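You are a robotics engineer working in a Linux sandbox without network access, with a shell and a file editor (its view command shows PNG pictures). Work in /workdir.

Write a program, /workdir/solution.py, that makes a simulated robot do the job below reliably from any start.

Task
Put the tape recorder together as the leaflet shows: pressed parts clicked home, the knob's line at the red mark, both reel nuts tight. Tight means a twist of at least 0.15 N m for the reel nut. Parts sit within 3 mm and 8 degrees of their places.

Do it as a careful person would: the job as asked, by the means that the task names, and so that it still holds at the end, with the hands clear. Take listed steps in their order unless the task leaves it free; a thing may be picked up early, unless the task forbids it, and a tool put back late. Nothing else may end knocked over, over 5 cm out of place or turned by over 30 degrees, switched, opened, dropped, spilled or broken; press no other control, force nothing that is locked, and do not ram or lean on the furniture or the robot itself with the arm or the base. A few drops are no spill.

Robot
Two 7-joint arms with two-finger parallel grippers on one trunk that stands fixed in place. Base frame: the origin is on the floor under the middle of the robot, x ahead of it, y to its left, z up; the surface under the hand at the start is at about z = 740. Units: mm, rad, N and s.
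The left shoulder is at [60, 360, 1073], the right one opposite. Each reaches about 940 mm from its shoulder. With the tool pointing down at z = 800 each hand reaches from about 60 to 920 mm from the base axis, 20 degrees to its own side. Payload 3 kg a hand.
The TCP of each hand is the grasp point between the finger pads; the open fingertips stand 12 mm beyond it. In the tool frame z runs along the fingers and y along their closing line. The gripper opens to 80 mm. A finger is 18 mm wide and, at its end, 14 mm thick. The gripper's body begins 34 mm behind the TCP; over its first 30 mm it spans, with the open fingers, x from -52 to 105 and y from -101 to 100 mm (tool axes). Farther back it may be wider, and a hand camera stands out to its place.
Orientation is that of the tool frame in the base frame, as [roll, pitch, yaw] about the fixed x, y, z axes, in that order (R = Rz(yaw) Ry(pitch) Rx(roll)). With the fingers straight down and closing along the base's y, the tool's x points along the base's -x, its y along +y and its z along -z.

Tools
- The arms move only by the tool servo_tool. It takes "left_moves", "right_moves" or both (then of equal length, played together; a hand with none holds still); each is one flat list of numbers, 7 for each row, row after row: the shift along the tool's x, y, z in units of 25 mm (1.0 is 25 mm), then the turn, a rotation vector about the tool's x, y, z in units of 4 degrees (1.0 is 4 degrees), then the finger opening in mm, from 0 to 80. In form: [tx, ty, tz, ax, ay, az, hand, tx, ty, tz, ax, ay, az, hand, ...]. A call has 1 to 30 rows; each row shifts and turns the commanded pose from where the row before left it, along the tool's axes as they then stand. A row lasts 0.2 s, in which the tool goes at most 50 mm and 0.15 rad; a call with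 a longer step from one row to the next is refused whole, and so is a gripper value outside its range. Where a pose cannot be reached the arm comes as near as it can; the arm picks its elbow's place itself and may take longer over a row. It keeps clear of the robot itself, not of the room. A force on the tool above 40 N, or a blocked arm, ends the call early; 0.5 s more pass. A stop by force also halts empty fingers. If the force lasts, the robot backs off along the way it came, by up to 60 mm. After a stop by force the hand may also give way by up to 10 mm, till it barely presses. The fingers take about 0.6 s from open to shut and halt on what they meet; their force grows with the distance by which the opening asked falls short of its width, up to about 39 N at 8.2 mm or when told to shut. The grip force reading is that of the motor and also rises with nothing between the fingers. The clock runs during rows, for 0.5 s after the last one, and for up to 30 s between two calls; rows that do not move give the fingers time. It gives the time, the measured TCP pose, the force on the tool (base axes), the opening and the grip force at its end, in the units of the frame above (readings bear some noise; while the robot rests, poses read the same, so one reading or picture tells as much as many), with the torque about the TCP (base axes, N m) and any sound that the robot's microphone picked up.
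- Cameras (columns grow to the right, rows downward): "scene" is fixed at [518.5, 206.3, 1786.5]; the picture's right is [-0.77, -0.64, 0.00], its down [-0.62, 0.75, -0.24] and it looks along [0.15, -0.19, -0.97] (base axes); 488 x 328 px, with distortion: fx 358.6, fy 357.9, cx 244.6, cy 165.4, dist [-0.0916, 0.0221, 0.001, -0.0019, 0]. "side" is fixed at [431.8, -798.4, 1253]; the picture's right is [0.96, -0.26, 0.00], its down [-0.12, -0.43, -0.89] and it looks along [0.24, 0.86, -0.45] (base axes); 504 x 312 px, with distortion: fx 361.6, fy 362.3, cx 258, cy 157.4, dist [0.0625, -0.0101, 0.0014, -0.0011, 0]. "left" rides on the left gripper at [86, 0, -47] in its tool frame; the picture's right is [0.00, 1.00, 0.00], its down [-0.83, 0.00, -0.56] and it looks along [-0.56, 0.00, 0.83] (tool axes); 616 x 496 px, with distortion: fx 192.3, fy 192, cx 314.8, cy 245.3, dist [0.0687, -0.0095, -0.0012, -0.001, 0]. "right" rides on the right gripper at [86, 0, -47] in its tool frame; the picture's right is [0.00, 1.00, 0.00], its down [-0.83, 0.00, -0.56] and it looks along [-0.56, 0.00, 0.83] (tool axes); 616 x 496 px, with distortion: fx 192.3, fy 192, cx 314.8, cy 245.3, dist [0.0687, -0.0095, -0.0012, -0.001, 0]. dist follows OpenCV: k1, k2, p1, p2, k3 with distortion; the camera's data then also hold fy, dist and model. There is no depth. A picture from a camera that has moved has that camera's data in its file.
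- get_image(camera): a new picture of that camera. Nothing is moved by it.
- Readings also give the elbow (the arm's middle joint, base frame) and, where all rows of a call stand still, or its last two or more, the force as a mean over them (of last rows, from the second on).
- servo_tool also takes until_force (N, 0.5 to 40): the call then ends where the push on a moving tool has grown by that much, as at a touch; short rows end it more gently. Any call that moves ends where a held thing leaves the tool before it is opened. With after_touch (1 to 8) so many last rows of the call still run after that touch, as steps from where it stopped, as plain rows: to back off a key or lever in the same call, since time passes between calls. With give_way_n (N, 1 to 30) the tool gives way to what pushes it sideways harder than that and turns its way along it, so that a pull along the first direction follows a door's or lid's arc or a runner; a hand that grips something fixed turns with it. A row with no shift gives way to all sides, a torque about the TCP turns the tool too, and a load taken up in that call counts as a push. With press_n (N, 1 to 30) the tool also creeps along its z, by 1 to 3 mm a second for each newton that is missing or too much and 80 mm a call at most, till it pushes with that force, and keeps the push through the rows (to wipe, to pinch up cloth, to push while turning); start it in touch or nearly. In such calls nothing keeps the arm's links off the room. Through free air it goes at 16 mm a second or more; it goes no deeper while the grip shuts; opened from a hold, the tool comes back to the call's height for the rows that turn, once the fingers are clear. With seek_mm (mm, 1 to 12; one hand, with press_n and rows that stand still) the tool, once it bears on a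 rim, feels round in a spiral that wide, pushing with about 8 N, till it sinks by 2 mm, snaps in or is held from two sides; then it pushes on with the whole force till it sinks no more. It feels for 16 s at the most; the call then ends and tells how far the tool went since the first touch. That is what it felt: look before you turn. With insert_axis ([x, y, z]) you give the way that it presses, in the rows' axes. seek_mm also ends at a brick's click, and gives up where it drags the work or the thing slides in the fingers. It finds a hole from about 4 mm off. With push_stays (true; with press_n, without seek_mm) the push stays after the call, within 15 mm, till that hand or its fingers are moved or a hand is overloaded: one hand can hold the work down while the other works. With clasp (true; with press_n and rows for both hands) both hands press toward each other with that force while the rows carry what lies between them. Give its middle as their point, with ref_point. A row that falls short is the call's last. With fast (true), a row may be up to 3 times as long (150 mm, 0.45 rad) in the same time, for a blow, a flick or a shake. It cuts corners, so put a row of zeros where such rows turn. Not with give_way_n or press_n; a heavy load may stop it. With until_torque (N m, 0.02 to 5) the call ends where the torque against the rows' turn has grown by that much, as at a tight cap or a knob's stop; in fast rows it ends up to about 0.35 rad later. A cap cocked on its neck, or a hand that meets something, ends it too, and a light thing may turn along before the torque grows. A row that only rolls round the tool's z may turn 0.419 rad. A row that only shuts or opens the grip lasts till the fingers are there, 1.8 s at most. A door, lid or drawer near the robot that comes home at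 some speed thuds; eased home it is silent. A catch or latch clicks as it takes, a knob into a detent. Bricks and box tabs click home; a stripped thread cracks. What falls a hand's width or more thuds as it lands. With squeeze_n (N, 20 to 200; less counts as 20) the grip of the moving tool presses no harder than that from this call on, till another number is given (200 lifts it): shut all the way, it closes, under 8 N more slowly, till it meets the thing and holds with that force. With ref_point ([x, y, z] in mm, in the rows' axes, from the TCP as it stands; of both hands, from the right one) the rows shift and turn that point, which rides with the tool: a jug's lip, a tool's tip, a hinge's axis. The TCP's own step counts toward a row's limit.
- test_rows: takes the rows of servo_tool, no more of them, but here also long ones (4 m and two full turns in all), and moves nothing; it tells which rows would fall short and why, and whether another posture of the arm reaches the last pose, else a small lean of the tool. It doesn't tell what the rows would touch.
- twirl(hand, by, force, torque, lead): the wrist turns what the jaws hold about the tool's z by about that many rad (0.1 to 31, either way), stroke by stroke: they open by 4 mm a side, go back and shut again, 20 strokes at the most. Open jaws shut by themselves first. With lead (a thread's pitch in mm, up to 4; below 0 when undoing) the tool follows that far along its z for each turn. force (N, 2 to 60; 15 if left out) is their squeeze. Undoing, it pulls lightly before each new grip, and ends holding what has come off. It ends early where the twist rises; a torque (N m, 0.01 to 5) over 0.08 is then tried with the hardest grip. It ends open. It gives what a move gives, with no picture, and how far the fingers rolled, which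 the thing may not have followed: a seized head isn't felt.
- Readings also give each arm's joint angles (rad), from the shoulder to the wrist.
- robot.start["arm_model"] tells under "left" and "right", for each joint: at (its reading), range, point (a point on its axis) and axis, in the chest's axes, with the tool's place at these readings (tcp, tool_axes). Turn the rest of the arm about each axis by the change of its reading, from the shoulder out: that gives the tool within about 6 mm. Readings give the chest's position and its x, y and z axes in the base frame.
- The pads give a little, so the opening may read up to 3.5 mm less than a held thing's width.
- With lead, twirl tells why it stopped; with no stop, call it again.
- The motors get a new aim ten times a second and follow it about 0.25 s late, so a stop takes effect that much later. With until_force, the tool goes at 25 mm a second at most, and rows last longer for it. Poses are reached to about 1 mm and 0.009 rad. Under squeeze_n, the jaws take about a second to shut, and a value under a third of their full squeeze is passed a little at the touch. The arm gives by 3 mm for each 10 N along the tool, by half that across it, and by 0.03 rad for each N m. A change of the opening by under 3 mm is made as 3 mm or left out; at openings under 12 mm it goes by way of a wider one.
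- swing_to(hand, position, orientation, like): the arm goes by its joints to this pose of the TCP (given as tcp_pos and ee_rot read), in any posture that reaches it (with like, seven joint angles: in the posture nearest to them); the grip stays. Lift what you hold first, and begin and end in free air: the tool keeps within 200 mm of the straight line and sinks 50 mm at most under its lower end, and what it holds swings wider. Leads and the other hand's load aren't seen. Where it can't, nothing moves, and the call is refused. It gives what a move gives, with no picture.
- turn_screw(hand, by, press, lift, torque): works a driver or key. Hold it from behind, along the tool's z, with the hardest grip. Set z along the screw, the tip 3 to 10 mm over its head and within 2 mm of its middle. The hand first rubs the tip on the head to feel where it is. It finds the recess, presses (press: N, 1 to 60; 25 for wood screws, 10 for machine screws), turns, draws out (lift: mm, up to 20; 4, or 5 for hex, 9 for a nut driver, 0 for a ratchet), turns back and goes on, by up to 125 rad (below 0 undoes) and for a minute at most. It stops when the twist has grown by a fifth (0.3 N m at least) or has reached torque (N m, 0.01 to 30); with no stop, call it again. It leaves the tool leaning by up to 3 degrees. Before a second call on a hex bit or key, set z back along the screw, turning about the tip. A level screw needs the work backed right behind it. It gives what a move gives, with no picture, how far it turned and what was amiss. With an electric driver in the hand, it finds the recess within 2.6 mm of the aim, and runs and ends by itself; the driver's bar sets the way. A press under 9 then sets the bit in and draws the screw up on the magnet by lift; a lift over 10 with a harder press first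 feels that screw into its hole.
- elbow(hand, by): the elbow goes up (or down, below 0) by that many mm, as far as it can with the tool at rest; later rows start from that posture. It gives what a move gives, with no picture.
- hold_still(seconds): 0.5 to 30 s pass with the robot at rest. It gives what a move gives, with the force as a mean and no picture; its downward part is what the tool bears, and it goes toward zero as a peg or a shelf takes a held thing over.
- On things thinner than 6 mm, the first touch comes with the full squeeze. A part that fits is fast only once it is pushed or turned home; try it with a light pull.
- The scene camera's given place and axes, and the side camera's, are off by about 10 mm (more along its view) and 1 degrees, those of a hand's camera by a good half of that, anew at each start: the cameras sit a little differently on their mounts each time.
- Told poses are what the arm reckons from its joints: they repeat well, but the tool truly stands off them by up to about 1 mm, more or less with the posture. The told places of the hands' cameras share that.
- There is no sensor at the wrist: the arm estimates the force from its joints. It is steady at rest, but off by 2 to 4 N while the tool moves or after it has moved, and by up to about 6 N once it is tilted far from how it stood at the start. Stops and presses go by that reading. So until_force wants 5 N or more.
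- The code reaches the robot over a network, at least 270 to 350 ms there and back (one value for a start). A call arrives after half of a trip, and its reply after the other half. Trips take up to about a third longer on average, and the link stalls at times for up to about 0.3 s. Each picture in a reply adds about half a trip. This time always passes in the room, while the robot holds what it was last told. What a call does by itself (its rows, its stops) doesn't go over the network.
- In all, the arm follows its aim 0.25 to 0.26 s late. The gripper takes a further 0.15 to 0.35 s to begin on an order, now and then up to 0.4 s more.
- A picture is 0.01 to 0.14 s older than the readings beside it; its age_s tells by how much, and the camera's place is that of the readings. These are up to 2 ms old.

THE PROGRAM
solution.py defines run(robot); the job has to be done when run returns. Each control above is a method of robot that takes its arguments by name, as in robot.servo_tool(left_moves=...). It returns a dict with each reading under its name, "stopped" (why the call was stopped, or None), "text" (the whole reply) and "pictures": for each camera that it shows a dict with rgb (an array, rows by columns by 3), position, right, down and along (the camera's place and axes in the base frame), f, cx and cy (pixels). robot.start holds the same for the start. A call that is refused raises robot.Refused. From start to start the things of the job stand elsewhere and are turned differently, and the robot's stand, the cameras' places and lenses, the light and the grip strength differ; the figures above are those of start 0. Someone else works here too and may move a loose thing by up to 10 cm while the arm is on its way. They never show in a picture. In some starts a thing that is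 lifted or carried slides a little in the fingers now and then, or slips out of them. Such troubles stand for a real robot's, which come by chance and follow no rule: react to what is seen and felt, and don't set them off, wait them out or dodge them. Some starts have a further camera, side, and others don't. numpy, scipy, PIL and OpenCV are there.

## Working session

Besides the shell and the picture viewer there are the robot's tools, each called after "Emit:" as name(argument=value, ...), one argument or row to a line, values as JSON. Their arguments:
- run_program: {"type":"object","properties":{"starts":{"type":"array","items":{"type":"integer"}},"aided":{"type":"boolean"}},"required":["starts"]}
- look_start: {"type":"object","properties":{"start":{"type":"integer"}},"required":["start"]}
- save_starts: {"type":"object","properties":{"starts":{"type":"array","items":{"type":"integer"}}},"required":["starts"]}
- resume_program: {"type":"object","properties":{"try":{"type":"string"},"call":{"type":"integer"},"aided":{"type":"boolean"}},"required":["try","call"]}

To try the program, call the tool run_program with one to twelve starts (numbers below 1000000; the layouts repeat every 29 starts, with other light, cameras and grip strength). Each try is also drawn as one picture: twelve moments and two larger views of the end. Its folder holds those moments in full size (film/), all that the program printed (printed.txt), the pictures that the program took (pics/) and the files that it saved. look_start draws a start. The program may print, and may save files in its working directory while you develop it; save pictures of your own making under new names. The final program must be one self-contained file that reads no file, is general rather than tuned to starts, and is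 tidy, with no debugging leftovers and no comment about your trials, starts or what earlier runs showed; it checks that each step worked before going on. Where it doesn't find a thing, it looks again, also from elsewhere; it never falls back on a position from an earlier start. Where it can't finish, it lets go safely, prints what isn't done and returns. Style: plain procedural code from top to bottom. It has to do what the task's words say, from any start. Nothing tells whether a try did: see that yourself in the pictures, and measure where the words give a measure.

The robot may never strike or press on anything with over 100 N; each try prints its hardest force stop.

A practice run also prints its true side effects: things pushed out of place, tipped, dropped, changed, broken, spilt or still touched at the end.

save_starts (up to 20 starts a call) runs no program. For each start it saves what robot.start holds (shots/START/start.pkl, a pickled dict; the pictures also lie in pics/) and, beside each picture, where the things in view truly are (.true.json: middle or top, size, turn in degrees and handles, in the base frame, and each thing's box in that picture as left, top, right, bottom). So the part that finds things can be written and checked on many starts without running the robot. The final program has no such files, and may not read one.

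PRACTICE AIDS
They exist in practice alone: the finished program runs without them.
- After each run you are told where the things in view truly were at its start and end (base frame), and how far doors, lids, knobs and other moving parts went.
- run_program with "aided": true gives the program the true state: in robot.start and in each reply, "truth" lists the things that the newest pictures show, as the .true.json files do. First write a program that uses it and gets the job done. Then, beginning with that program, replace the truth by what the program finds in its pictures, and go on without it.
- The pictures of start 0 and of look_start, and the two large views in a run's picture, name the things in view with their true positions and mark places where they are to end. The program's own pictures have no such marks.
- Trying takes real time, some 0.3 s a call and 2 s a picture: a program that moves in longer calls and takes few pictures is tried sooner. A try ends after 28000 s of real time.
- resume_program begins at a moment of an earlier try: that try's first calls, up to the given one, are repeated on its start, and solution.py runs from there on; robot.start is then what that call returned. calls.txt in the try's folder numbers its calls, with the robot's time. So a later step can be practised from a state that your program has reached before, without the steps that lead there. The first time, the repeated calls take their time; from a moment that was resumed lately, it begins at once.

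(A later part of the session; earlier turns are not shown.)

```bash
cd /workdir && cat src/a_head.py src/d_move.py
```

```text
"""Assembles the tape recorder. Lengths are in mm and angles in degrees unless a name says otherwise."""
import cv2
import numpy as np
from scipy import ndimage
from scipy.optimize import least_squares
from scipy.spatial import cKDTree
from scipy.spatial.transform import Rotation

HANDS = ('left', 'right')
SIDE = {'left': 1, 'right': -1}
TABLE_Z = 740.0
DECK_Z = 812.0

# The deck's frame: u runs to the right as seen from its front, v to its back.
CASE = np.array([145.0, 110.0])
PLATE = np.array([140.0, 105.0])
SPINDLES = ((-72, 42), (72, 42))
GUIDE_POSTS = ((-118, -50), (118, -50))
PINCH_POST = (58, -74)
CAPSTAN = (58, -55)
BRASS_PINS = ((-28, -55), (4, -55))
BLOCK_SITE = (-12, -53.6)
COVER_SITE = (-12, -58.2)
KNOB_SHAFT = (-78, -84)
RED_MARK = (-78, -66.6)

S = {}  # everything the program knows: readings, aims, camera corrections, deck, parts


def wrap(angle, near=0.0, period=360.0):
    return near + (angle - near + period / 2) % period - period / 2


def heading(angle):
    return np.array([np.cos(np.radians(angle)), np.sin(np.radians(angle))])


def bearing(vector):
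    return np.degrees(np.arctan2(vector[1], vector[0]))


def turned(points, angle):
    c, s = heading(angle)
    return np.asarray(points, float) @ np.array([[c, s], [-s, c]])


def at_height(xy, z):
    xy = np.asarray(xy, float)
    return np.concatenate([xy, np.broadcast_to(z, xy.shape[:-1])[..., None]], -1)


def from_deck(deck, uv):
    return deck[:2] + turned(uv, deck[2])


def to_deck(deck, xy):
    return turned(np.asarray(xy, float) - deck[:2], -deck[2])


# ---------------------------------------------------------------- the arms
# A hand's attitude is a yaw (0: camera towards the robot) and a pitch about the closing line (above 0: camera lower).

SHOULDER = {hand: np.array([60.0, 360.0 * SIDE[hand], 1073.0]) for hand in HANDS}
TRAVEL_Z = 885.0


def tool_axes(yaw, pitch):
    return Rotation.from_euler('ZY', [yaw, -pitch], degrees=True).as_matrix() * [-1, 1, -1]


def middle_yaw(hand, xy):
    """The yaw at which the wrist is in the middle of its range."""
    return bearing(np.asarray(xy)[:2] - SHOULDER[hand][:2]) - 45 * SIDE[hand]


def spare_reach(hand, place, axes):
    along = axes[:, 2]
    wrist = place - 207 * along - SHOULDER[hand]
    return 712 - np.hypot(np.linalg.norm(np.cross(wrist, along)) - 88, wrist @ along)


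def tcp(hand):
    return tool_pose(hand, S['now'])[0]


def grip_width(hand):
    return S['now'][hand + '_grip_width']


def correct_aim(hand, share):
    """Rows add to the commanded pose, which can't be read: the pose reckoned for it is drawn towards the measured one."""
    aim, (place, axes) = S['aim'][hand], tool_pose(hand, S['now'])
    turn = Rotation.from_matrix(aim['axes'].T @ axes).as_rotvec()
    if np.linalg.norm(place - aim['place']) > 1.5 or np.linalg.norm(turn) > 0.015:
        share = 1.0
    aim['place'] = aim['place'] + share * (place - aim['place'])
    aim['axes'] = aim['axes'] @ Rotation.from_rotvec(share * turn).as_matrix()
    if share == 1:
        aim['yaw'] = wrap(bearing(axes[:, 1]) - 90, middle_yaw(hand, place))
        aim['pitch'] = np.degrees(np.arcsin(-axes[2, 0]))


def begin(robot):
    S.update(robot=robot, now=robot.start, aim={}, mount={}, white={}, decks={}, parts=[], held=None)
    for hand in HANDS:
        place, axes = tool_pose(hand, robot.start)
        S['aim'][hand] = dict(place=place, axes=axes, grip=80.0)
        S['mount'][hand] = np.zeros(6)
        correct_aim(hand, 1)


def rows_to(hand, place, yaw=None, pitch=None, grip=None, step=45.0, count=1):
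    """Rows from the hand's aim to a new one."""
    old = S['aim'][hand]
    new = dict(place=np.array(place, float), yaw=old['yaw'] if yaw is None else yaw,
               pitch=old['pitch'] if pitch is None else pitch, grip=old['grip'] if grip is None else float(grip))
    turn = np.hypot(new['yaw'] - old['yaw'], new['pitch'] - old['pitch'])
    turn += np.degrees(Rotation.from_matrix(old['axes'].T @ tool_axes(old['yaw'], old['pitch'])).magnitude())
    count = max(count, int(np.ceil(max(np.linalg.norm(new['place'] - old['place']) / step, turn / 7.5))))
    slant = Rotation.from_matrix(tool_axes(old['yaw'], old['pitch']).T @ old['axes']).as_rotvec()
    rows, last, last_axes = [], old['place'], old['axes']
    for share in np.arange(1, count + 1) / count:
        place, yaw, pitch = (old[key] + share * (new[key] - old[key]) for key in ('place', 'yaw', 'pitch'))
        axes = tool_axes(yaw, pitch) @ Rotation.from_rotvec((1 - share) * slant).as_matrix()
        rows.append([*((place - last) @ last_axes / 25), *(Rotation.from_matrix(last_axes.T @ axes).as_rotvec(degrees=True) / 4), new['grip']])
        last, last_axes = place, axes
    S['aim'][hand] = dict(new, axes=last_axes)
    return rows


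def still_rows(hand, count=1):
    return [[0] * 6 + [S['aim'][hand]['grip']]] * count


def play(rows, **options):
    """Plays each hand's rows; tells whether all of them were gone through."""
    count = max(len(r) for r in rows.values())
    rows = {hand: r + still_rows(hand, count - len(r)) for hand, r in rows.items()}
    for first in range(0, count, 30):
        moves = {hand + '_moves': [float(v) for row in r[first:first + 30] for v in row] for hand, r in rows.items()}
        S['now'] = S['robot'].servo_tool(**moves, **options)
        trace(rows, options)
        if S['now']['stopped'] or 'out of reach' in S['now']['text']:
            for hand in rows if 'until_force' in options else HANDS:
                correct_aim(hand, 1)
            return False
    return True


def go(hand, place, yaw=None, pitch=None, grip=None, step=45.0, **options):
    return play({hand: rows_to(hand, place, yaw, pitch, grip, step)}, **options)


def within_reach(hand, place, yaw, pitch, spare):
    place = np.array(place, float)
    while spare_reach(hand, place, tool_axes(yaw, pitch)) < spare:
        place[:2] += 0.005 * (SHOULDER[hand][:2] - place[:2])
    return place


def way_across(hand, place, yaw, pitch, height):
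    """The poses from the hand's aim to a new one at some height: straight on, or bent inwards where the arm is too short."""
    aim = S['aim'][hand]
    ends = np.array([[*aim['place'][:2], max(aim['place'][2], height), aim['yaw'], aim['pitch']], [*place[:2], max(place[2], height), yaw, pitch]])
    line = [(pose[:3], *pose[3:]) for pose in np.linspace(*ends, 17)[1:]]
    bent = [(within_reach(hand, *pose, 2), *pose[1:]) for pose in line[:-1]]
    return line[-1:] if all(np.array_equal(a[0], b[0]) for a, b in zip(line, bent)) else bent + line[-1:]


def travel_rows(hand, place, yaw, pitch, grip=None, height=TRAVEL_Z, step=45.0):
    """Up to the given height, across, and down to the place."""
    start, rows = S['aim'][hand]['place'], []
    if start[2] < height - 1:
        rows += rows_to(hand, at_height(start[:2], height), step=step * 0.6) + still_rows(hand)
    for pose in way_across(hand, place, yaw, pitch, height):
        rows += rows_to(hand, *pose, grip, step)
    if place[2] < height - 1:
        rows += still_rows(hand) + rows_to(hand, place, step=step * 0.5)
    return rows + still_rows(hand)


def travel(hand, place, yaw, pitch=0, grip=None, height=TRAVEL_Z, step=45.0):
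    """Moves one hand through free air, after the other one has made room; tells whether it arrived."""
    other = HANDS[hand == 'left']
    if np.linalg.norm(S['aim'][other]['place'] - rest_place(other)) > 30:
        rest(other)
    arrived = play({hand: travel_rows(hand, place, yaw, pitch, grip, height, step)})
    correct_aim(hand, 0.3)
    return arrived


def travel_both(goals, grip=None):
    """Moves both hands at once, after one that reaches over to the other's side has come back."""
    middle = np.mean([goal[0][1] for goal in goals.values()])
    for hand in HANDS:
        if SIDE[hand] * (S['aim'][hand]['place'][1] - middle) < 50:
            rest(hand)
    arrived = play({hand: travel_rows(hand, *goal, grip) for hand, goal in goals.items()})
    for hand in HANDS:
        correct_aim(hand, 0.3)
    return arrived


def rest_place(hand):
    return np.array([470.0, 400.0 * SIDE[hand], 990.0])


def rest(hand):
    play({hand: travel_rows(hand, rest_place(hand), 0, 0, height=TRAVEL_Z + 15)})
    correct_aim(hand, 0.3)


def settle(hand, xy):
    """Takes out most of what friction in the joints leaves between the tool and its place."""
    for _ in range(2):
        miss = xy - tcp(hand)[:2]
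        if np.linalg.norm(miss) > 0.4:
            go(hand, S['aim'][hand]['place'] + at_height(0.8 * miss, 0))


def set_grip(hand, opening):
    S['aim'][hand]['grip'] = float(opening)
    play({hand: still_rows(hand)})
    return grip_width(hand)


def lower(hand, z, force=8, step=4.0):
    """Goes straight down; tells whether it got there without a touch."""
    xy = S['aim'][hand]['place'][:2]
    free = go(hand, at_height(xy, z), step=step, until_force=force)
    S['aim'][hand]['place'][:2] = xy
    return free


def press(hand, force, **options):
    """Pushes straight down with this force till the hand sinks no further; tells whether something clicked."""
    for _ in range(4):
        play({hand: still_rows(hand, 5)}, press_n=force, **options)
        correct_aim(hand, 1)
        if options or 'snap' in S['now']['text'] or S['now'][hand + '_force'][2] > force - 2.5:
            break
    return 'snap' in S['now']['text']


def ease_off(hand):
    """Takes back the push that the arm's give keeps up after pressing."""
    for _ in range(4):
        push = S['now'][hand + '_force'][2]
        if push < 3.5:
            break
        go(hand, S['aim'][hand]['place'] + [0, 0, 0.45 * push], step=5)
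    correct_aim(hand, 1)


def look(hand):
    return make_view(hand, S['robot'].get_image(camera=hand)['pictures'][hand], S['now'])
```

```bash
cd /workdir && cat src/e_plan.py src/f_job.py
```

```text
# ---------------------------------------------------------------- room for the hand

GRIP_RISE = 13.7  # the TCP's height over the surface that a part is taken from
REEL_GRIP = 59.0  # the radius at which a reel is taken by its rim


def map_room(views):
    """Finds the bare table, its front edge, and points of everything on it that is neither the deck nor a part."""
    step = 5.0
    cells = grid((420, S['deck'][1] - 560), (1060, S['deck'][1] + 560), step)
    levels = TABLE_Z + np.array([0, 10, 25, 40, 55, 70, 85])
    open_air = np.zeros((len(levels), *cells.shape[:2]))
    for view in views:
        ground = (hue_mask(view, 'wood') + hue_mask(view, 'plain')) * (hue_mask(view, 'dark') < 0.8)
        for level, z in enumerate(levels):
            points = at_height(cells, z)
            open_air[level] += in_sight(view, points) * (sample(ground, project(view, points)) > 0.9)
    known = deck_gap(S['deck'], cells) < 25
    for part in S['parts']:
        known |= np.linalg.norm(cells - part['pose'][:2], axis=-1) < KINDS[part['kind']][2] / 2 + 14
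    maps = survey_maps(views, cells, [TABLE_Z], {'wood', 'dark'})
    darkness = np.median(maps['dark'][:, np.abs(cells[0, :, 1] - S['deck'][1]) < 330], 1)
    S['edge'] = cells[np.argmax((darkness[:-2] - darkness[2:])[:60]) + 1, 0, 0]
    on_table = cells[..., 0] > S['edge']
    bare = (maps['wood'] > 0.6) & (maps['dark'] < 1.0) & (open_air[0] >= 2) & ndimage.binary_opening(maps['weight'] > 0.02, iterations=3)
    solid = np.cumprod(open_air == 0, 0).astype(bool) & ~known & on_table
    solid &= ndimage.uniform_filter(solid[0].astype(float), 5) > 0.13
    skin = solid & ~ndimage.binary_erosion(solid)
    S['room'] = np.concatenate([at_height(cells[mask], z + 10) for mask, z in zip(skin, levels)])
    S['spots'] = at_height(cells, ndimage.distance_transform_edt((bare | known) & on_table) * step).reshape(-1, 3)


def deck_gap(deck, xy):
    return np.max(np.abs(to_deck(deck, xy)) - CASE, -1)


def deck_points(deck):
    uv = grid(-CASE, CASE, 5).reshape(-1, 2)
    wall = uv[np.max(np.abs(uv) - CASE, 1) > -1]
    points = [at_height(uv, DECK_Z)] + [at_height(wall, z) for z in np.arange(TABLE_Z + 12, DECK_Z, 15)]
    for places, height in ((SPINDLES, 32), (GUIDE_POSTS + (PINCH_POST,), 22), ((CAPSTAN,), 15), ((KNOB_SHAFT,), 12), (BRASS_PINS, 9)):
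        points += [at_height(np.add(place, 3.5 * heading(np.arange(0, 360, 60)).T), DECK_Z + height) for place in places]
    points = np.concatenate(points)
    return at_height(from_deck(deck, points[:, :2]), points[:, 2])


def part_points(part):
    _, _, length, width, height = KINDS[part['kind']]
    front = 10 if part['kind'] == 'head block' else 0
    if part['lean'] % 180:
        top, height = grid((-length / 2, -height / 2), (length / 2, height / 2), height / 4).reshape(-1, 2), width + front
    elif part['kind'] in BOXES:
        top = grid((-length / 2, -width / 2 - front), (length / 2, width / 2), width / 6).reshape(-1, 2) * [1, heading(part['lean'])[0]]
    else:
        top = np.concatenate([r * heading(np.arange(0, 360, 230 / r)).T for r in np.arange(length / 2, 1, -6)])
    return placed(at_height(top, height), part['pose'], part['floor'])


def obstacles(near, skip=(), decks=None):
    """Points of all that stands within the hand's span of a place."""
    points = [S['room']] + [deck_points(deck) for deck in decks or [S['deck']]]
    points = np.concatenate(points + [part_points(p) for p in S['parts'] if not any(p is s for s in skip)])
    return points[np.linalg.norm(points[:, :2] - near[:2], axis=1) < 190]


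def clearance(points, place, axes, opening):
    """The least distance from points to the fingers, the gripper's body, its motor and its camera."""
    x, y, z = ((points - place) @ axes).T
    y, gap = np.abs(y), opening / 2
    boxes = ((-9, 9, gap, gap + 14, 12), (-10, 10, gap, gap + 36, -13), (-21, 21, -1, 101, -34), (-52, 0, -20, 20, -42), (0, 112, -28, 28, -41))
    return min(np.max([x0 - x, x - x1, y0 - y, y - y1, z - z1], 0).min(initial=50) for x0, x1, y0, y1, z1 in boxes)


def grip_rise(pitch):
    return GRIP_RISE + 12 * (np.cos(np.radians(pitch)) - 1) + 9 * np.sin(np.radians(abs(pitch)))


def rate_pose(hand, points, place, yaw, pitch, opening):
    """The yaw within the wrist's range, the clearance and the merit of a hand pose; None if the arm can't take it."""
    twist = wrap(yaw - middle_yaw(hand, place))
    axes = tool_axes(yaw, pitch)
    reach = spare_reach(hand, place, axes)
    if abs(twist) > 148 or reach < 0:
        return None
    room = clearance(points, place, axes, opening)
    merit = min(room, 10) + 0.1 * min(room, 30) + 0.1 * min(reach, 25) - abs(twist) / 100 - abs(pitch) / 8
    merit -= max(-40 - SIDE[hand] * place[1], 0) / 40
    return middle_yaw(hand, place) + twist, room, merit


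def holds(part, to_mount):
    """Ways to hold a part: the hand's yaw less the part's heading, the TCP in the part's frame, the width, the opening, and
    the angle by which the fingers will turn the part as they shut."""
    kind, middle = part['kind'], np.zeros(2)
    _, _, length, width, _ = KINDS[kind]
    if kind in REELS:
        return [(window + flip, REEL_GRIP * heading(window), 8.5, 15, 0) for centre in (60, 180, 300)
                for window in (centre - 20, centre, centre + 20) for flip in (-90, 90)]
    if kind not in BOXES:
        return [(turn, middle, length - 1, length + 11, 0) for turn in ((-90, 90) if part['lean'] % 180 else range(0, 360, 10))]
    ways = [(turn, middle, length, length + 12, 0) for turn in (-90, 90)]
    if part['lean']:
        return ways
    if kind == 'head block':
        middle, width = np.array([0, -4.5]), 21
    skews = (0, -15, 15, -30, 30) if not to_mount else (0,) if kind == 'head cover' else ()
    return ways + [(turn, middle, width, width + 12 + 0.5 * abs(skew), skew) for turn in (0, 180) for skew in skews]


def rate_holds(hand, part, pose, floor, points, pitch=0, to_mount=False):
    """Each way to hold a part with this pose, as a hand pose with its rating, or None."""
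    rated = []
    for turn, offset, width, opening, skew in holds(part, to_mount):
        place = at_height(pose[:2] + turned(offset, pose[2]), floor + grip_rise(pitch))
        rating = rate_pose(hand, points, place, pose[2] + turn + skew, pitch, opening)
        failures = sum(h == hand and abs(wrap(yaw - pose[2] - turn)) < 35 for h, yaw in part.get('failed', ()))
        rated.append(rating and dict(hand=hand, place=place, yaw=rating[0], pitch=pitch, room=rating[1], turn=turn, offset=offset,
                                     merit=rating[2] - abs(skew) / 4 - 4 * failures, width=width, opening=opening, skew=skew))
    return rated


def site_headings(part, site):
    """The headings that a part may end with at its site."""
    return S['deck'][2] + site['turn'] + np.arange(0, 360, PERIOD.get(part['kind'], 30))


def plan_mount(part, site, hands=HANDS, decks=None):
    """The best upright hold with which one hand can take a part and put it on its site, or None."""
    deck = decks[-1] if decks else S['deck']
    xy = from_deck(deck, site['uv'])
    here, there = obstacles(part['pose'], [part], decks), obstacles(xy, [part] + site.get('over', []), [deck])
    there = there[np.linalg.norm(there[:, :2] - xy, axis=1) > KINDS[part['kind']][3] / 2]
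    best = None
    for hand in hands:
        takes = rate_holds(hand, part, part['pose'], part['floor'], here, to_mount=True)
        if not any(take and take['room'] > 1.5 for take in takes):
            continue
        for angle in site_headings(part, site) + deck[2] - S['deck'][2]:
            for take, put in zip(takes, rate_holds(hand, part, np.r_[xy, angle], site['seat'], there, to_mount=True)):
                if take and put and min(take['room'], put['room']) > 1.5:
                    merit = take['merit'] + put['merit'] - abs(take['yaw'] - put['yaw']) / 100
                    if best is None or merit > best['merit']:
                        best = dict(take, merit=merit, end=xy, end_yaw=put['yaw'], end_pitch=0, end_heading=angle)
    return best


def best_take(part, hands=HANDS, pitches=(0,), decks=None):
    points = obstacles(part['pose'], [part], decks)
    takes = [t for hand in hands for pitch in pitches for t in rate_holds(hand, part, part['pose'], part['floor'], points, pitch) if t]
    return max(takes, key=lambda t: t['merit'], default=None)


def free_spots(part, decks, radius):
    """Places on the table with this much room all round, the nearest first."""
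    others = [p for p in S['parts'] if p is not part and p['floor'] == TABLE_Z]
    spots = S['spots'][S['spots'][:, 2] > radius + 9]
    gap = np.min([deck_gap(deck, spots[:, :2]) - max(radius + 12, 56) for deck in decks], 0)
    for other in others:
        gap = np.minimum(gap, np.linalg.norm(spots[:, :2] - other['pose'][:2], axis=1) - radius - KINDS[other['kind']][2] / 2 - 8)
    spots = spots[(gap > 0) & (spots[:, 0] > S['edge'] + radius + 12), :2]
    spots = spots[np.argsort(np.linalg.norm(spots - part['pose'][:2], axis=1) + 4 * np.maximum(S['edge'] + 55 - spots[:, 0], 0))]
    return spots[np.sort(np.unique(spots // 10, axis=0, return_index=True)[1])]


def plan_righting(part, decks):
    """A hold for a fallen part, and a spot where the hand sets it down pitched so far over that it tips a quarter turn on."""
    here = obstacles(part['pose'], [part])
    for pitch, end_pitch in ((18, -45), (-45, 18), (-30, 18), (0, -45), (0, 18)):
        takes = [t for hand in HANDS for t in rate_holds(hand, part, part['pose'], part['floor'], here, pitch)
                 if t and t['room'] > 1.5 and (part['lean'] == 180 or t['turn'] * part['lean'] * (pitch - end_pitch) > 0)]
        if not takes:
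            continue
        take = max(takes, key=lambda t: t['merit'])
        for margin in (14, 4):
            for xy in free_spots(part, decks, KINDS[part['kind']][2] / 2 + margin):
                points, place = obstacles(xy, [part]), at_height(xy, TABLE_Z + grip_rise(end_pitch))
                puts = [r for yaw in range(0, 360, 20) if (r := rate_pose(take['hand'], points, place, yaw, end_pitch, take['opening']))]
                puts = [put for put in puts if put[1] > margin]
                if puts and xy[0] > S['edge'] + 45:
                    return dict(take, end=xy, end_yaw=max(puts, key=lambda put: put[2])[0], end_pitch=end_pitch)
    return None


def plan_shift(part, site, decks):
    """A hold and a free spot on the table from which the part can be mounted without barring the way to another one."""
    here, spots = obstacles(part['pose'], [part]), free_spots(part, decks, KINDS[part['kind']][2] / 2)
    for pitch in (0, 15, -30, -45):
        takes = [[t for t in rate_holds(hand, part, part['pose'], part['floor'], here, pitch) if t and t['room'] > 1.5] for hand in HANDS]
        takes = sorted([max(ts, key=lambda t: t['merit']) for ts in takes if ts], key=lambda t: -t['merit'])
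        for margin in (7, 4.5, 2.5):
            for xy in spots:
                if plan := plan_spot(part, site, xy, [t for t in takes if t['room'] > min(margin, takes[0]['room'] - 1)], decks, margin):
                    return plan
    return None


def plan_spot(part, site, xy, takes, decks, margin):
    points = None
    for take in takes:
        hand, pitch, options = take['hand'], take['pitch'], []
        if np.linalg.norm(xy - SHOULDER[hand][:2]) > 850:
            continue
        points = obstacles(xy, [part], decks) if points is None else points
        for angle in np.arange(0, 360, 10) - take['turn']:
            place = at_height(xy + turned(take['offset'], angle), TABLE_Z + grip_rise(pitch))
            rating = rate_pose(hand, points, place, angle + take['turn'], pitch, take['opening'])
            if rating and rating[1] > margin:
                options.append((rating[2] - abs(rating[0] - take['yaw']) / 100, angle, rating[0]))
        for _, angle, yaw in sorted(options, reverse=True)[:3 if part['kind'] in BOXES + REELS else 1]:
            before = dict(part)
            near = [p for p in S['parts'] if p is not part and p['floor'] == TABLE_Z and np.linalg.norm(p['pose'][:2] - xy) < 110]
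            rooms = [(best_take(p, decks=decks) or {}).get('room', -99) for p in near]
            part.update(pose=np.r_[xy, angle], floor=TABLE_Z)
            later = plan_mount(part, site, decks=decks)
            fine = later and later['room'] > margin and all(
                (best_take(p, decks=decks) or {}).get('room', -99) >= min(margin, room - 0.5) for p, room in zip(near, rooms))
            part.update(before)
            if fine:
                return dict(take, end=xy, end_yaw=yaw, end_pitch=pitch)
    return None


def carry_height(part, hold, place, yaw, pitch):
    """The height at which the hand and the part it holds pass over all that stands along the way to a place."""
    corners = [tcp(hold['hand'])] + [pose[0] for pose in way_across(hold['hand'], place, yaw, pitch, TABLE_Z + 40)]
    way = np.concatenate([np.linspace(a, b, 2 + int(np.linalg.norm(b - a) / 10)) for a, b in zip(corners, corners[1:])])
    points = np.concatenate([obstacles(spot, [part]) for spot in [*way[::12], place]])
    aside = cKDTree(way[:, :2]).query(points[:, :2])[0]
    span = np.linalg.norm(hold['offset']) + max(KINDS[part['kind']][2] / 2, hold['width'] / 2 + 36) + 10
    tilted = hold['pitch'] or pitch
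    return max(points[aside < span, 2].max(initial=TABLE_Z + 10) + (34 if tilted else 28),
               points[aside < 130, 2].max(initial=TABLE_Z) + (25 if tilted else -20))


# ---------------------------------------------------------------- the job

SURVEY = ((620, 230, 960, 0), (690, 175, 945, 65), (750, 230, 950, 0), (750, 200, 940, -60), (720, 135, 930, -115), (690, 230, 940, -170))
SECOND_SURVEY = ((660, 160, 990, 30), (680, 320, 950, 0), (790, 300, 950, -30), (770, 180, 980, -90), (640, 260, 960, -150))
NUT_LEAD = 1.25
NUT_TORQUE = 0.22  # N m


def leaflet():
    """The steps in their order: where a part goes, its heading against u, the height of its seat and of what it slides onto."""
    def site(kind, uv, seat, entry, turn=0, click=False):
        return dict(kind=kind, uv=uv, seat=DECK_Z + seat, entry=DECK_Z + entry, turn=turn, click=click)

    return [site('head block', BLOCK_SITE, 0, 8.5, click=True),
            site('speed knob', KNOB_SHAFT, 1.5, 12, turn=90, click=True),
            site('head cover', COVER_SITE, 0, 19, click=True),
            site('pinch roller', PINCH_POST, 0, 22),
            *(site('guide roller', post, 0, 22) for post in GUIDE_POSTS),
            *(site('roller cap', post, 14.3, 22, click=True) for post in (PINCH_POST, *GUIDE_POSTS)),
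            *(site('reel platter', spindle, 0, 32) for spindle in SPINDLES),
            site('full reel', SPINDLES[0], 10, 32, turn=90),
            site('empty reel', SPINDLES[1], 10, 32, turn=90),
            *(site('reel nut', spindle, 21.5, 32) for spindle in SPINDLES)]


def deck_goal():
    """Where the deck has to stand for the arms to reach all its sites from straight above."""
< truncated lines 264-403 >
...ace'][2] - tcp(hand)[2], 10)
    if tcp(hand)[2] < place[2] + 2.5:
        set_grip(hand, 0)
        if is_held(hold):
            hold.update(rise=tcp(hand)[2] - part['floor'], start=part['pose'][:2], start_yaw=S['aim'][hand]['yaw'], floor=part['floor'])
            S['held'] = part, hold
            note('took', part['kind'], 'miss', (tcp(hand) - place).round(1), 'w', grip_width(hand))
            return True
    note('pick failed', part['kind'], tcp(hand), grip_width(hand))
    part.setdefault('failed', []).append((hand, hold['yaw']))
    back_out(hold)
    return False


def pick_up(part, hold):
    """Takes a part as planned, after a last look; tells whether it is in the hand."""
    hand, planned = hold['hand'], part['pose'].copy()
    if not travel(hand, hold['place'] + [0, 0, 28], hold['yaw'], hold['pitch'], hold['opening']):
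        part.setdefault('failed', []).append((hand, hold['yaw']))
        return False
    unmoved = part.pop('unmoved', False)  # found at the same place from above: a poor close view needn't stop the pick
    if not confirm(part, look(hand)) and not unmoved:
        find_again(part)
        return False
    turn = part['pose'][2] - planned[2]
    if part['kind'] == 'speed knob':
        hold['turn'], hold['end_yaw'], turn = hold['turn'] - turn, hold['end_yaw'] - turn, 0
    if np.linalg.norm(part['pose'][:2] - planned[:2]) > 5 or abs(turn) > 6 or abs(hold['end_yaw'] - middle_yaw(hand, hold['end'])) > 160:
        return False
    return grasp(part, hold)


def still_held(part, hold):
    """Whether the part is still in the hand; one that has slipped out is looked for."""
    hand = hold['hand']
    if is_held(hold):
        return True
    note('LOST', part['kind'], tcp(hand), grip_width(hand), S['now']['stopped'])
    S['held'] = None
    correct_aim(hand, 1)
    part['pose'] = np.r_[tcp(hand)[:2] - turned(hold['offset'], S['aim'][hand]['yaw'] - hold['turn']), 0]
    find_again(part)
    return False


def carry(part, hold, xy, yaw, pitch, bottom):
    """Brings the held part over a place; tells whether it is still in the hand there."""
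    hand = hold['hand']
    place = at_height(xy + turned(hold['offset'], yaw - hold['turn']), bottom + hold['rise'])
    height = max(carry_height(part, hold, place, yaw, pitch), place[2])
    for _ in range(2):
        if travel(hand, place, yaw, pitch, height=height, step=36) or not is_held(hold):
            return still_held(part, hold)
        height += 30
    raise RuntimeError(f"the arm was stopped with the {part['kind']} in the hand")


def bottom_of(hold):
    return tcp(hold['hand'])[2] - hold['rise']


def put_down(part, hold, xy, yaw, pitch, floor=TABLE_Z):
    hand, tips = hold['hand'], pitch != hold['pitch']
    if tips:
        hold['rise'] = grip_rise(pitch)
    if not carry(part, hold, xy, yaw, pitch, floor + (18 if tips else 10)):
        return
    lower(hand, floor + hold['rise'] - 0.3, 6, 2)
    if bottom_of(hold) > floor + 2 and not pitch:
        press(hand, 6)
    part.update(pose=np.r_[xy, yaw - hold['turn']], floor=floor)
    note('put', part['kind'], round(bottom_of(hold) - floor, 1))
    back_out(hold)
    if tips or not confirm(part, look(hand)):
        find_again(part)


def shift(part, decks):
    """Moves a part to a free spot from which it can be mounted, or tips a fallen one towards upright."""
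    hold = plan_righting(part, decks) if part['lean'] else plan_shift(part, part['site'], decks)
    if hold is None:
        raise RuntimeError(f"there is no room to take or to put down the {part['kind']}")
    note('shift', part['kind'], hold['hand'], part['pose'].round(), part['lean'], hold['end'], 'yaw', round(hold['yaw']), round(hold['end_yaw']), hold['pitch'], hold['end_pitch'], round(hold['room']))
    if pick_up(part, hold):
        put_down(part, hold, hold['end'], hold['end_yaw'], hold['end_pitch'])


def clear_lane(goal):
    for _ in range(40):
        lane = [part for part in S['parts'] if part['floor'] == TABLE_Z and in_lane(part, goal)]
        if lane:
            shift(max(lane, key=lambda part: KINDS[part['kind']][2]), [S['deck'], goal])
            continue
        views = sum(look_round([(640, 170, 930, 0)], S['deck'][1]).values(), [])
        near = [p for p in S['parts'] if p['floor'] == TABLE_Z and p['pose'][0] < goal[0] + 20 and deck_gap(goal, p['pose'][:2]) < 130]
        for part in near:
            score = find_near(part, views, 6, TABLE_Z)[0]
            note('lane check', part['kind'], round(score, 2))
            if score < 0.3:
                find_again(part)
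        if not any(in_lane(part, goal) for part in near):
            return
    raise RuntimeError('the table in front of the deck could not be cleared')


def deck_stands(view, deck):
    """Whether the plate's edges that the view should show are where they should be."""
    edges = plate_edges(view, deck, 8)
    off = np.abs(edge_errors(view, edges, deck, None) / edges[:, 5]) > 2
    note('deck check', [(int((edges[:, 3] == axis).sum()), int(off[edges[:, 3] == axis].sum())) for axis in (0, 1)])
    return len(edges) > 15 and all(np.sum(off[edges[:, 3] == axis] - 0.7) < 5 for axis in (0, 1))


def follow_deck(views, guess):
    """Measures the deck where it is thought to be, or else looks for it anew; the parts on it go along."""
    deck = fit_deck(views, guess, (24, 12, 5, 2))
    if deck is None or not all(deck_stands(view, deck) for view in views):
        views = sum(look_round(SURVEY[:3], guess[1]).values(), [])
        rough = search_deck(views)
        deck = None if rough is None else fit_deck(views, np.r_[rough[:2], wrap(rough[2], guess[2], 180)], (12, 5, 2))
    if deck is None:
        raise RuntimeError('the deck is lost')
    for part in S['parts']:
        if part['floor'] > TABLE_Z:
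            part['pose'] = np.r_[from_deck(deck, to_deck(S['deck'], part['pose'][:2])), part['pose'][2] + deck[2] - S['deck'][2]]
    S['deck'] = deck


def pull_deck(end):
    """Both hands take the deck by its two nearer posts, ease its weight and draw it to a nearby pose."""
    deck, goals = S['deck'], {}
    posts = np.array(GUIDE_POSTS if heading(deck[2] + 90)[0] > 0 else SPINDLES[::-1], float)
    for hand, xy in zip(HANDS, from_deck(deck, posts)):
        yaw, place = -60 * SIDE[hand], at_height(xy, DECK_Z + 17)
        pitch = next((p for p in (0, 10, 18, 26, 34) if spare_reach(hand, place, tool_axes(yaw, p)) > 0), None)
        if pitch is None:
            raise RuntimeError('the deck is out of reach')
        goals[hand] = (place + [0, 0, 34], yaw, pitch)
    travel_both(goals, 26)
    down = all(deck_stands(look(hand), deck) for hand in HANDS)
    down = down and play({hand: rows_to(hand, goals[hand][0] - [0, 0, 34], step=5) for hand in HANDS}, until_force=10)
    if down:
        play({hand: rows_to(hand, S['aim'][hand]['place'], grip=0) + still_rows(hand, 7) for hand in HANDS})
    if down and all(3 < grip_width(hand) < 10 for hand in HANDS):
        count = int(np.linalg.norm(end[:2] - deck[:2]) / 4) + 2
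        play({hand: rows_to(hand, S['aim'][hand]['place'] + [0, 0, 4], count=2)
              + rows_to(hand, S['aim'][hand]['place'] + at_height(from_deck(end, uv) - from_deck(deck, uv), 0), count=count)
              + rows_to(hand, S['aim'][hand]['place'] - [0, 0, 4], count=2) for hand, uv in zip(HANDS, posts)})
        moved = np.mean([tcp(hand)[:2] - goals[hand][0][:2] for hand in HANDS], 0)
        deck = deck + (end - deck) * np.linalg.norm(moved) / np.linalg.norm(end[:2] - deck[:2])
    play({hand: rows_to(hand, S['aim'][hand]['place'], grip=26) + still_rows(hand, 5) for hand in HANDS})
    play({hand: rows_to(hand, at_height(S['aim'][hand]['place'][:2], 930), step=20) + still_rows(hand) for hand in HANDS})
    for hand in HANDS:
        correct_aim(hand, 0.3)
    follow_deck([look(hand) for hand in HANDS], deck)
    note('pulled', deck.round(1), S['deck'])


def bring_deck_near():
    for _ in range(8):
        goal = deck_goal()
        way = S['deck'][0] - goal[0]
        if way < 8:
            return
        clear_lane(goal)
        pull_deck(S['deck'] + (goal - S['deck']) / np.ceil(way / 105))
    raise RuntimeError('the deck could not be drawn near enough')


def measure_deck():
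    """Each hand measures the deck from where it will work, since the two arms reckon places a little differently."""
    for hand in HANDS:
        xy = S['deck'][:2] + [-30, 30 * SIDE[hand]]
        views = [look_over(hand, xy, middle_yaw(hand, xy) + turn, 915) for turn in (135, 45, -45, -135)]
        follow_deck(views, S['deck'])
        poses, error = calibrate(hand, [(views, S['deck']), S['survey'][hand]], (6, 3, 2))
        note('deck', hand, poses[0].round(2), round(error, 2), S['mount'][hand].round(2))
        if error > 0.5:
            raise RuntimeError('the deck could not be measured')
        S['decks'][hand] = poses[0]
    S['deck'] = (S['decks']['left'] + S['decks']['right']) / 2


def aim_at_site(site, hold):
    """Brings the held part right over its site."""
    hand, deck = hold['hand'], S['decks'][hold['hand']]
    angle = hold['end_heading'] + deck[2] - S['deck'][2]
    place = at_height(from_deck(deck, site['uv']) + turned(hold['offset'], angle), site['entry'] + 4 + hold['rise'])
    go(hand, at_height(place[:2], S['aim'][hand]['place'][2]), wrap(angle + hold['turn'], S['aim'][hand]['yaw']))
    go(hand, place, step=4, until_force=12)
    settle(hand, place[:2])
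    note('aimed', site['kind'], (tcp(hand) - place).round(1))


def slide_on(site, hold):
    """Lowers the part onto its site, feels for the hole if it bears on a rim, and presses it home if it clicks."""
    hand, seat = hold['hand'], site['seat']
    low = seat + (4.5 if site['click'] else 7)
    lower(hand, seat - 2 + hold['rise'], 6, 1.5)
    note('touch', site['kind'], round(bottom_of(hold) - seat, 1), S['now'][hand + '_force'])
    clicked = 'snap' in S['now']['text']
    if bottom_of(hold) > seat + 2:
        clicked |= press(hand, 8)
    if bottom_of(hold) > low and not clicked and is_held(hold):
        clicked = press(hand, 9, seek_mm=5)
    for force in (14, 20, 26, 32) if site['click'] else ():
        if not clicked and is_held(hold) and (bottom_of(hold) < low or force < 25):
            clicked = press(hand, force)
    note('pressed', site['kind'], round(bottom_of(hold) - seat, 1), clicked)
    return is_held(hold) and (clicked if site['click'] else bottom_of(hold) < low)


def screw_on(site, hold):
    """Sets the nut on its spindle and turns it down till it is tight; tells whether it is."""
    hand = hold['hand']
    lower(hand, site['seat'] + hold['rise'], 6, 1.5)
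    note('touch', site['kind'], round(bottom_of(hold) - site['seat'], 1), S['now'][hand + '_force'])
    if bottom_of(hold) > site['entry'] - 1.5:
        press(hand, 6)
    if bottom_of(hold) > site['entry'] - 1.5:
        press(hand, 9, seek_mm=5)
        ease_off(hand)
    if bottom_of(hold) > site['entry'] - 1.5 or not is_held(hold):
        return False
    S['held'], rolled = None, 0
    while rolled < 70:
        S['now'] = S['robot'].twirl(hand=hand, by=18, force=15, torque=NUT_TORQUE, lead=NUT_LEAD)
        trace({hand: []}, {})
        correct_aim(hand, 1)
        S['aim'][hand]['grip'] = grip_width(hand)
        rolled += max(float(S['now']['text'].split('fingers rolled:')[1].split()[0]), 3)
        note('twirl', round(bottom_of(hold) - site['seat'], 1), rolled)
        if 'rose to the torque' in S['now']['text']:
            nut_test(hand)
            return rolled > 25
    return False


def true_up(site, hold):
    """Turns the knob or a reel on its shaft till it points as the leaflet shows; tells whether it does."""
    part, hand = site['part'], hold['hand']
    for _ in range(4):
        if part['kind'] in REELS:
            view = look_over(hand, part['pose'][:2], S['aim'][hand]['yaw'], 940)
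            part['pose'][2] = wrap(spoke_heading(part['kind'], [view], part['pose'][:2], part['floor']), hold['end_heading'], 120)
        error = wrap(part['pose'][2] - hold['end_heading'])
        note('true up', part['kind'], round(error, 1), truth_error(part, part['pose']))
        if abs(error) < 3.5:
            return True
        hold.update(best_take(part, [hand]) or {})
        travel(hand, hold['place'] + [0, 0, 28], hold['yaw'], 0, hold['opening'])
        if grasp(part, hold):
            yaws, z = S['aim'][hand]['yaw'] - np.linspace(0, error, 2 + int(abs(error) / 3))[1:], S['aim'][hand]['place'][2]
            play({hand: sum((rows_to(hand, at_height(hold['end'] + turned(hold['offset'], yaw - hold['turn']), z), yaw) for yaw in yaws), [])})
            part['pose'][2] -= error
            back_out(hold, 36)
        if part['kind'] not in REELS:
            confirm(part, look(hand))
    return False


def mount(site):
    """One try at a step of the leaflet; tells whether the part is now on its site."""
    part, kind = site['part'], site['kind']
    site['over'] = [p for p in S['parts'] if p['floor'] > TABLE_Z and p['kind'] == 'head block' and kind == 'head cover']
    hold = None if part['lean'] else plan_mount(part, site)
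    if hold is None:
        shift(part, [S['deck']])
        return False
    hand = hold['hand']
    note('mount', kind, hand, part['pose'].round(), 'yaw', round(hold['yaw']), round(hold['end_yaw']), round(hold['room']))
    if not (pick_up(part, hold) and carry(part, hold, hold['end'], hold['end_yaw'], 0, site['entry'] + 14)):
        return False
    done = deck_stands(look(hand), S['decks'][hand])
    in_hand(part, hold)
    if done:
        aim_at_site(site, hold)
        done = is_held(hold) and (screw_on if kind == 'reel nut' else slide_on)(site, hold)
    if not done:
        if S['held'] is None:
            raise RuntimeError(f'the {kind} did not get tight')
        if still_held(part, hold):
            go(hand, at_height(S['aim'][hand]['place'][:2], site['entry'] + 14 + hold['rise']), step=4)
            put_down(part, hold, hold['start'], hold['start_yaw'], 0, hold['floor'])
            measure_deck()
        return False
    part.update(pose=np.r_[hold['end'], hold['end_heading']], floor=site['seat'])
    back_out(hold, 36)
    confirm(part if kind == 'speed knob' else dict(part), look(hand))
    if kind in ('speed knob', *REELS) and not true_up(site, hold):
        raise RuntimeError(f'the {kind} could not be turned to its mark')
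    return True


def assemble():
    for site in S['sites']:
        if not site.get('done'):
            keep()
            site['done'] = any(mount(site) for _ in range(10))
        if not site['done']:
            raise RuntimeError(f"the {site['kind']} could not be mounted")


def run(robot):
    begin(robot)
    S['sites'] = leaflet()
    map_room(find_parts(find_deck()))
    give_sites()
    keep()
    bring_deck_near()
    measure_deck()
    assemble()
    for hand in HANDS:
        rest(hand)
```

```bash
cd /workdir && cat dev/trace.py dev/x_nut.py dev/x_exp.py
```

```text
# ---- development only
import pickle, time
T0 = time.time()
LOG = open('log.txt', 'w'); np.set_printoptions(precision=2, suppress=True, linewidth=200)
def note(*a):
    print('%.0f' % S['now']['time'], *a, file=LOG, flush=True)
def trace(rows, options):
    r = S['now']; S['calls'] = S.get('calls', 0) + 1
    extra = [l for l in r['text'].split('\n') if not l.startswith(('time', 'left_', 'right_', 'chest', 'left joints', 'right joints', 'stops so', 'truth'))]
    print('   .', r['time'], options or '', *['%s p%s F%s w%s' % (h[0], r[h + '_tcp_pos'], r[h + '_force'], r[h + '_grip_width']) for h in rows], *extra, file=LOG, flush=True)
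def look(hand):
    r = S['robot'].get_image(camera=hand); S['truth'] = r.get('truth'); S['npic'] = S.get('npic', 0) + 1
    v = make_view(hand, r['pictures'][hand], S['now'])
    with open('views.pkl', 'ab') as f:
        pickle.dump(dict(t=S['now']['time'], camera=hand, now={k: x for k, x in S['now'].items() if k.startswith(hand)}, truth=S['truth'], mount=dict(S['mount']), white=dict(S['white']), deck=S.get('deck'), decks=dict(S['decks'])), f)
    return v
def snapshot(hand):
    look(hand)
def truth_error(part, pose):
    ts = [t for t in S.get('truth') or [] if t['name'] == part['kind']]
    if not ts: return ''
    t = min(ts, key=lambda t: np.hypot(*(pose[:2] - t['centre'][:2]))); k = part['kind']
    c = np.array(t['centre'][:2]) + (4.5 * heading(t['yaw'] + 90) if k == 'head block' else 0)
    a = wrap(pose[2] - t['yaw'] - (90 if k in ('speed knob', *REELS) else 0), 0, 120 if k in REELS else 180 if k == 'head cover' else 360) if k in PERIOD else 0
    return 'TRUTH err %s %.1f tilt %s z %s' % ((pose[:2] - c).round(1), a, t['tilt'], t['centre'][2])
def in_hand(part, hold):
    h = hold['hand']; a = S['aim'][h]['yaw'] - hold['turn']
    note('in hand', part['kind'], truth_error(part, np.r_[tcp(h)[:2] - turned(hold['offset'], a), a]), 'expected z', round(bottom_of(hold) + (9 if part['kind'] == 'head block' else KINDS[part['kind']][4] / 2), 1))
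def nut_test(hand):
    pass
def keep():
    S['kept'] = S.get('kept', 0) + 1; note('real', round(time.time() - T0), 'cpu', round(time.process_time()), 'calls', S.get('calls'), 'pics', S.get('npic'))
    pickle.dump({k: v for k, v in S.items() if k not in ('robot', 'now', 'truth', 'survey')}, open('state%d.pkl' % S['kept'], 'wb')); note('keep', S['kept'])
_run = run
def run(robot):
    try:
        _run(robot)
    except Exception:
        import traceback; traceback.print_exc(file=LOG); LOG.flush(); print(traceback.format_exc()[-300:])
def nut_test(hand):
    S['nuts'] = S.get('nuts', 0) + 1
    note('keys', [k for k in S['now'] if not k.startswith(('left', 'right'))])
    pass
    set_grip(hand, 0); play({hand: still_rows(hand, 3)}); y0 = S['now'][hand + '_ee_rot'][2]; t0 = S['now'][hand + '_ft_torque'][2]; tot = 0
    for d in [0] + [0.25] * 12 + [1] * 12 + [3] * 20:
        tot += d
        S['now'] = S['robot'].servo_tool(**{hand + '_moves': [0, 0, 0, 0, 0, d / 4, 0] + [0] * 7 * 3})
        t = S['now'][hand + '_ft_torque']
        note('nut', tot, round(wrap(np.degrees(y0 - S['now'][hand + '_ee_rot'][2])), 2), t, [l for l in S['now']['text'].split('\n') if 'heard' in l])
        if abs(t[2] - t0) > 1.2: break
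    correct_aim(hand, 1)
def true_of(kind, xy):
    return min([t for t in S['truth'] if t['name'] == kind], key=lambda t: np.hypot(*(xy - t['centre'][:2])))
def reel_grid(site, hold):
    hand = hold['hand']; part = site['part']; c = S['aim'][hand]['place'].copy(); c[:2] = tcp(hand)[:2]
    rad = -turned(hold['offset'], hold['end_heading']) / 59; tan = turned(rad, 90)
    look(hand); t = true_of(site['kind'], hold['end']); p = true_of('reel platter', hold['end'])
    note('GRID', hand, 'tcp', tcp(hand), 'reel', t['centre'], t['tilt'], 'platter', p['centre'], 'rad', rad, 'w', grip_width(hand))
    for i, (a, b) in enumerate([(0, 0), (1, 0), (-1, 0), (0, 1), (0, -1), (2, 0), (-2, 0), (0, 2), (0, -2), (3, 0), (-3, 0), (0, 3), (0, -3)]):
        xy = c[:2] + a * rad + b * tan
        go(hand, at_height(xy, c[2])); settle(hand, xy); e = tcp(hand)[:2] - c[:2]; f0 = np.array(S['now'][hand + '_force']); t0 = np.array(S['now'][hand + '_ft_torque'])
        free = lower(hand, site['entry'] - 9 + hold['rise'], 5, 1.5); e2 = tcp(hand)[:2] - c[:2]
        note('G', (a, b), 'real', np.round([e @ rad, e @ tan], 1), np.round([e2 @ rad, e2 @ tan], 1), 'free', free, 'depth', round(site['entry'] - bottom_of(hold), 1), 'dF', S['now'][hand + '_force'] - f0, 'dT', S['now'][hand + '_ft_torque'] - t0, 'w', grip_width(hand))
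        go(hand, at_height(S['aim'][hand]['place'][:2], c[2]), step=4)
        if i % 4 == 0:
            look(hand); t = true_of(site['kind'], hold['end']); note('  reel', tcp(hand), t['centre'], t['tilt'], t['yaw'])
    go(hand, c); settle(hand, c[:2])
_slide = slide_on
def slide_on(site, hold):
    if site['kind'] in REELS: reel_grid(site, hold)
    return _slide(site, hold)
def true_up(site, hold):
    return True
def tip_find(part):
    xy = part['pose'][:2]; hand = nearer_hand(xy)
    for turn in (60, -60): look_over(hand, xy, middle_yaw(hand, xy) + turn, 920 if part['floor'] == TABLE_Z else 960)
    t = true_of(part['kind'], xy); note('TIP', part['kind'], 'pred', part['pose'], part['lean'], 'truth', t['centre'], t['yaw'], t['tilt'])
    part['pose'][:2] = t['centre'][:2]; return t
def tip(part, onward, spot=None):
    real = part['lean']; part['lean'] = 180 if real % 180 == 0 else -real if onward else real
    hold = plan_righting(part, [S['deck']]); part['lean'] = real
    if hold is None: note('no plan'); return
    note('tip', part['kind'], hold['hand'], part['pose'].round(), real, hold['end'], 'yaw', round(hold['yaw']), round(hold['end_yaw']), hold['pitch'], hold['end_pitch'], round(hold['room']))
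    hand = hold['hand']; travel(hand, hold['place'] + [0, 0, 28], hold['yaw'], hold['pitch'], hold['opening']); look(hand); note('CLOSE', part['kind'], part['pose'], real)
    if not grasp(part, hold): tip_find(part); return
    floor = TABLE_Z
    if spot is not None: hold['end'], floor = spot, DECK_Z; hold['end_yaw'] = wrap(middle_yaw(hand, spot) - 135 * SIDE[hand], middle_yaw(hand, spot)); hold['end_pitch'] = -45
    hold['rise'] = grip_rise(hold['end_pitch'])
    if not carry(part, hold, hold['end'], hold['end_yaw'], hold['end_pitch'], floor + 18): return
    lower(hand, floor + hold['rise'] - 0.3, 6, 2); note('put', round(bottom_of(hold) - floor, 1)); back_out(hold)
    turn = hold['turn'] if real % 180 or part['kind'] in BOXES else 90
    part.update(pose=np.r_[hold['end'], hold['end_yaw'] - turn], floor=floor, lean=int(wrap(real - 90 * np.sign(turn) * np.sign(hold['pitch'] - hold['end_pitch']), 1)))
    t = tip_find(part)
    if abs(t['tilt'] - abs(part['lean'])) > 30: note('NOT AS PREDICTED'); part['lean'] = real
def find_again(part, _f=find_again):
    if S.get('tipping'): tip_find(part)
    else: _f(part)
def _run(robot):
    begin(robot); S['sites'] = leaflet(); map_room(find_parts(find_deck())); give_sites(); keep(); y = S['deck'][1]
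    if abs(y - 5) < 15:
        S['tipping'] = True
        for kind in (('head block', 'speed knob', 'roller cap', 'guide roller') if y < 5 else ('head cover', 'reel nut', 'roller cap', 'pinch roller')):
            part = min([p for p in S['parts'] if p['kind'] == kind], key=lambda p: p['pose'][0])
            for onward in (True, True, False, False)[:2 if 'roller' == kind[-6:] else 4]:
                tip(part, onward)
        for kind, uv in (('roller cap', (-45, -25)), ('reel nut', (25, -20))):
            part = min([p for p in S['parts'] if p['kind'] == kind and p['lean'] == 0], key=lambda p: p['pose'][0])
            if y < 5: tip(part, True, from_deck(S['deck'], uv))
            else:
                hold = best_take(part, pitches=(15,)); xy = from_deck(S['deck'], uv); hold.update(end=xy, end_yaw=bearing(xy - SHOULDER[hold['hand']][:2]))
                if pick_up(part, hold): put_down(part, hold, xy, hold['end_yaw'], 15, DECK_Z); tip_find(part)
        return
    bring_deck_near(); measure_deck(); keep()
    S['sites'] = S['sites'][9:]
    assemble()
```

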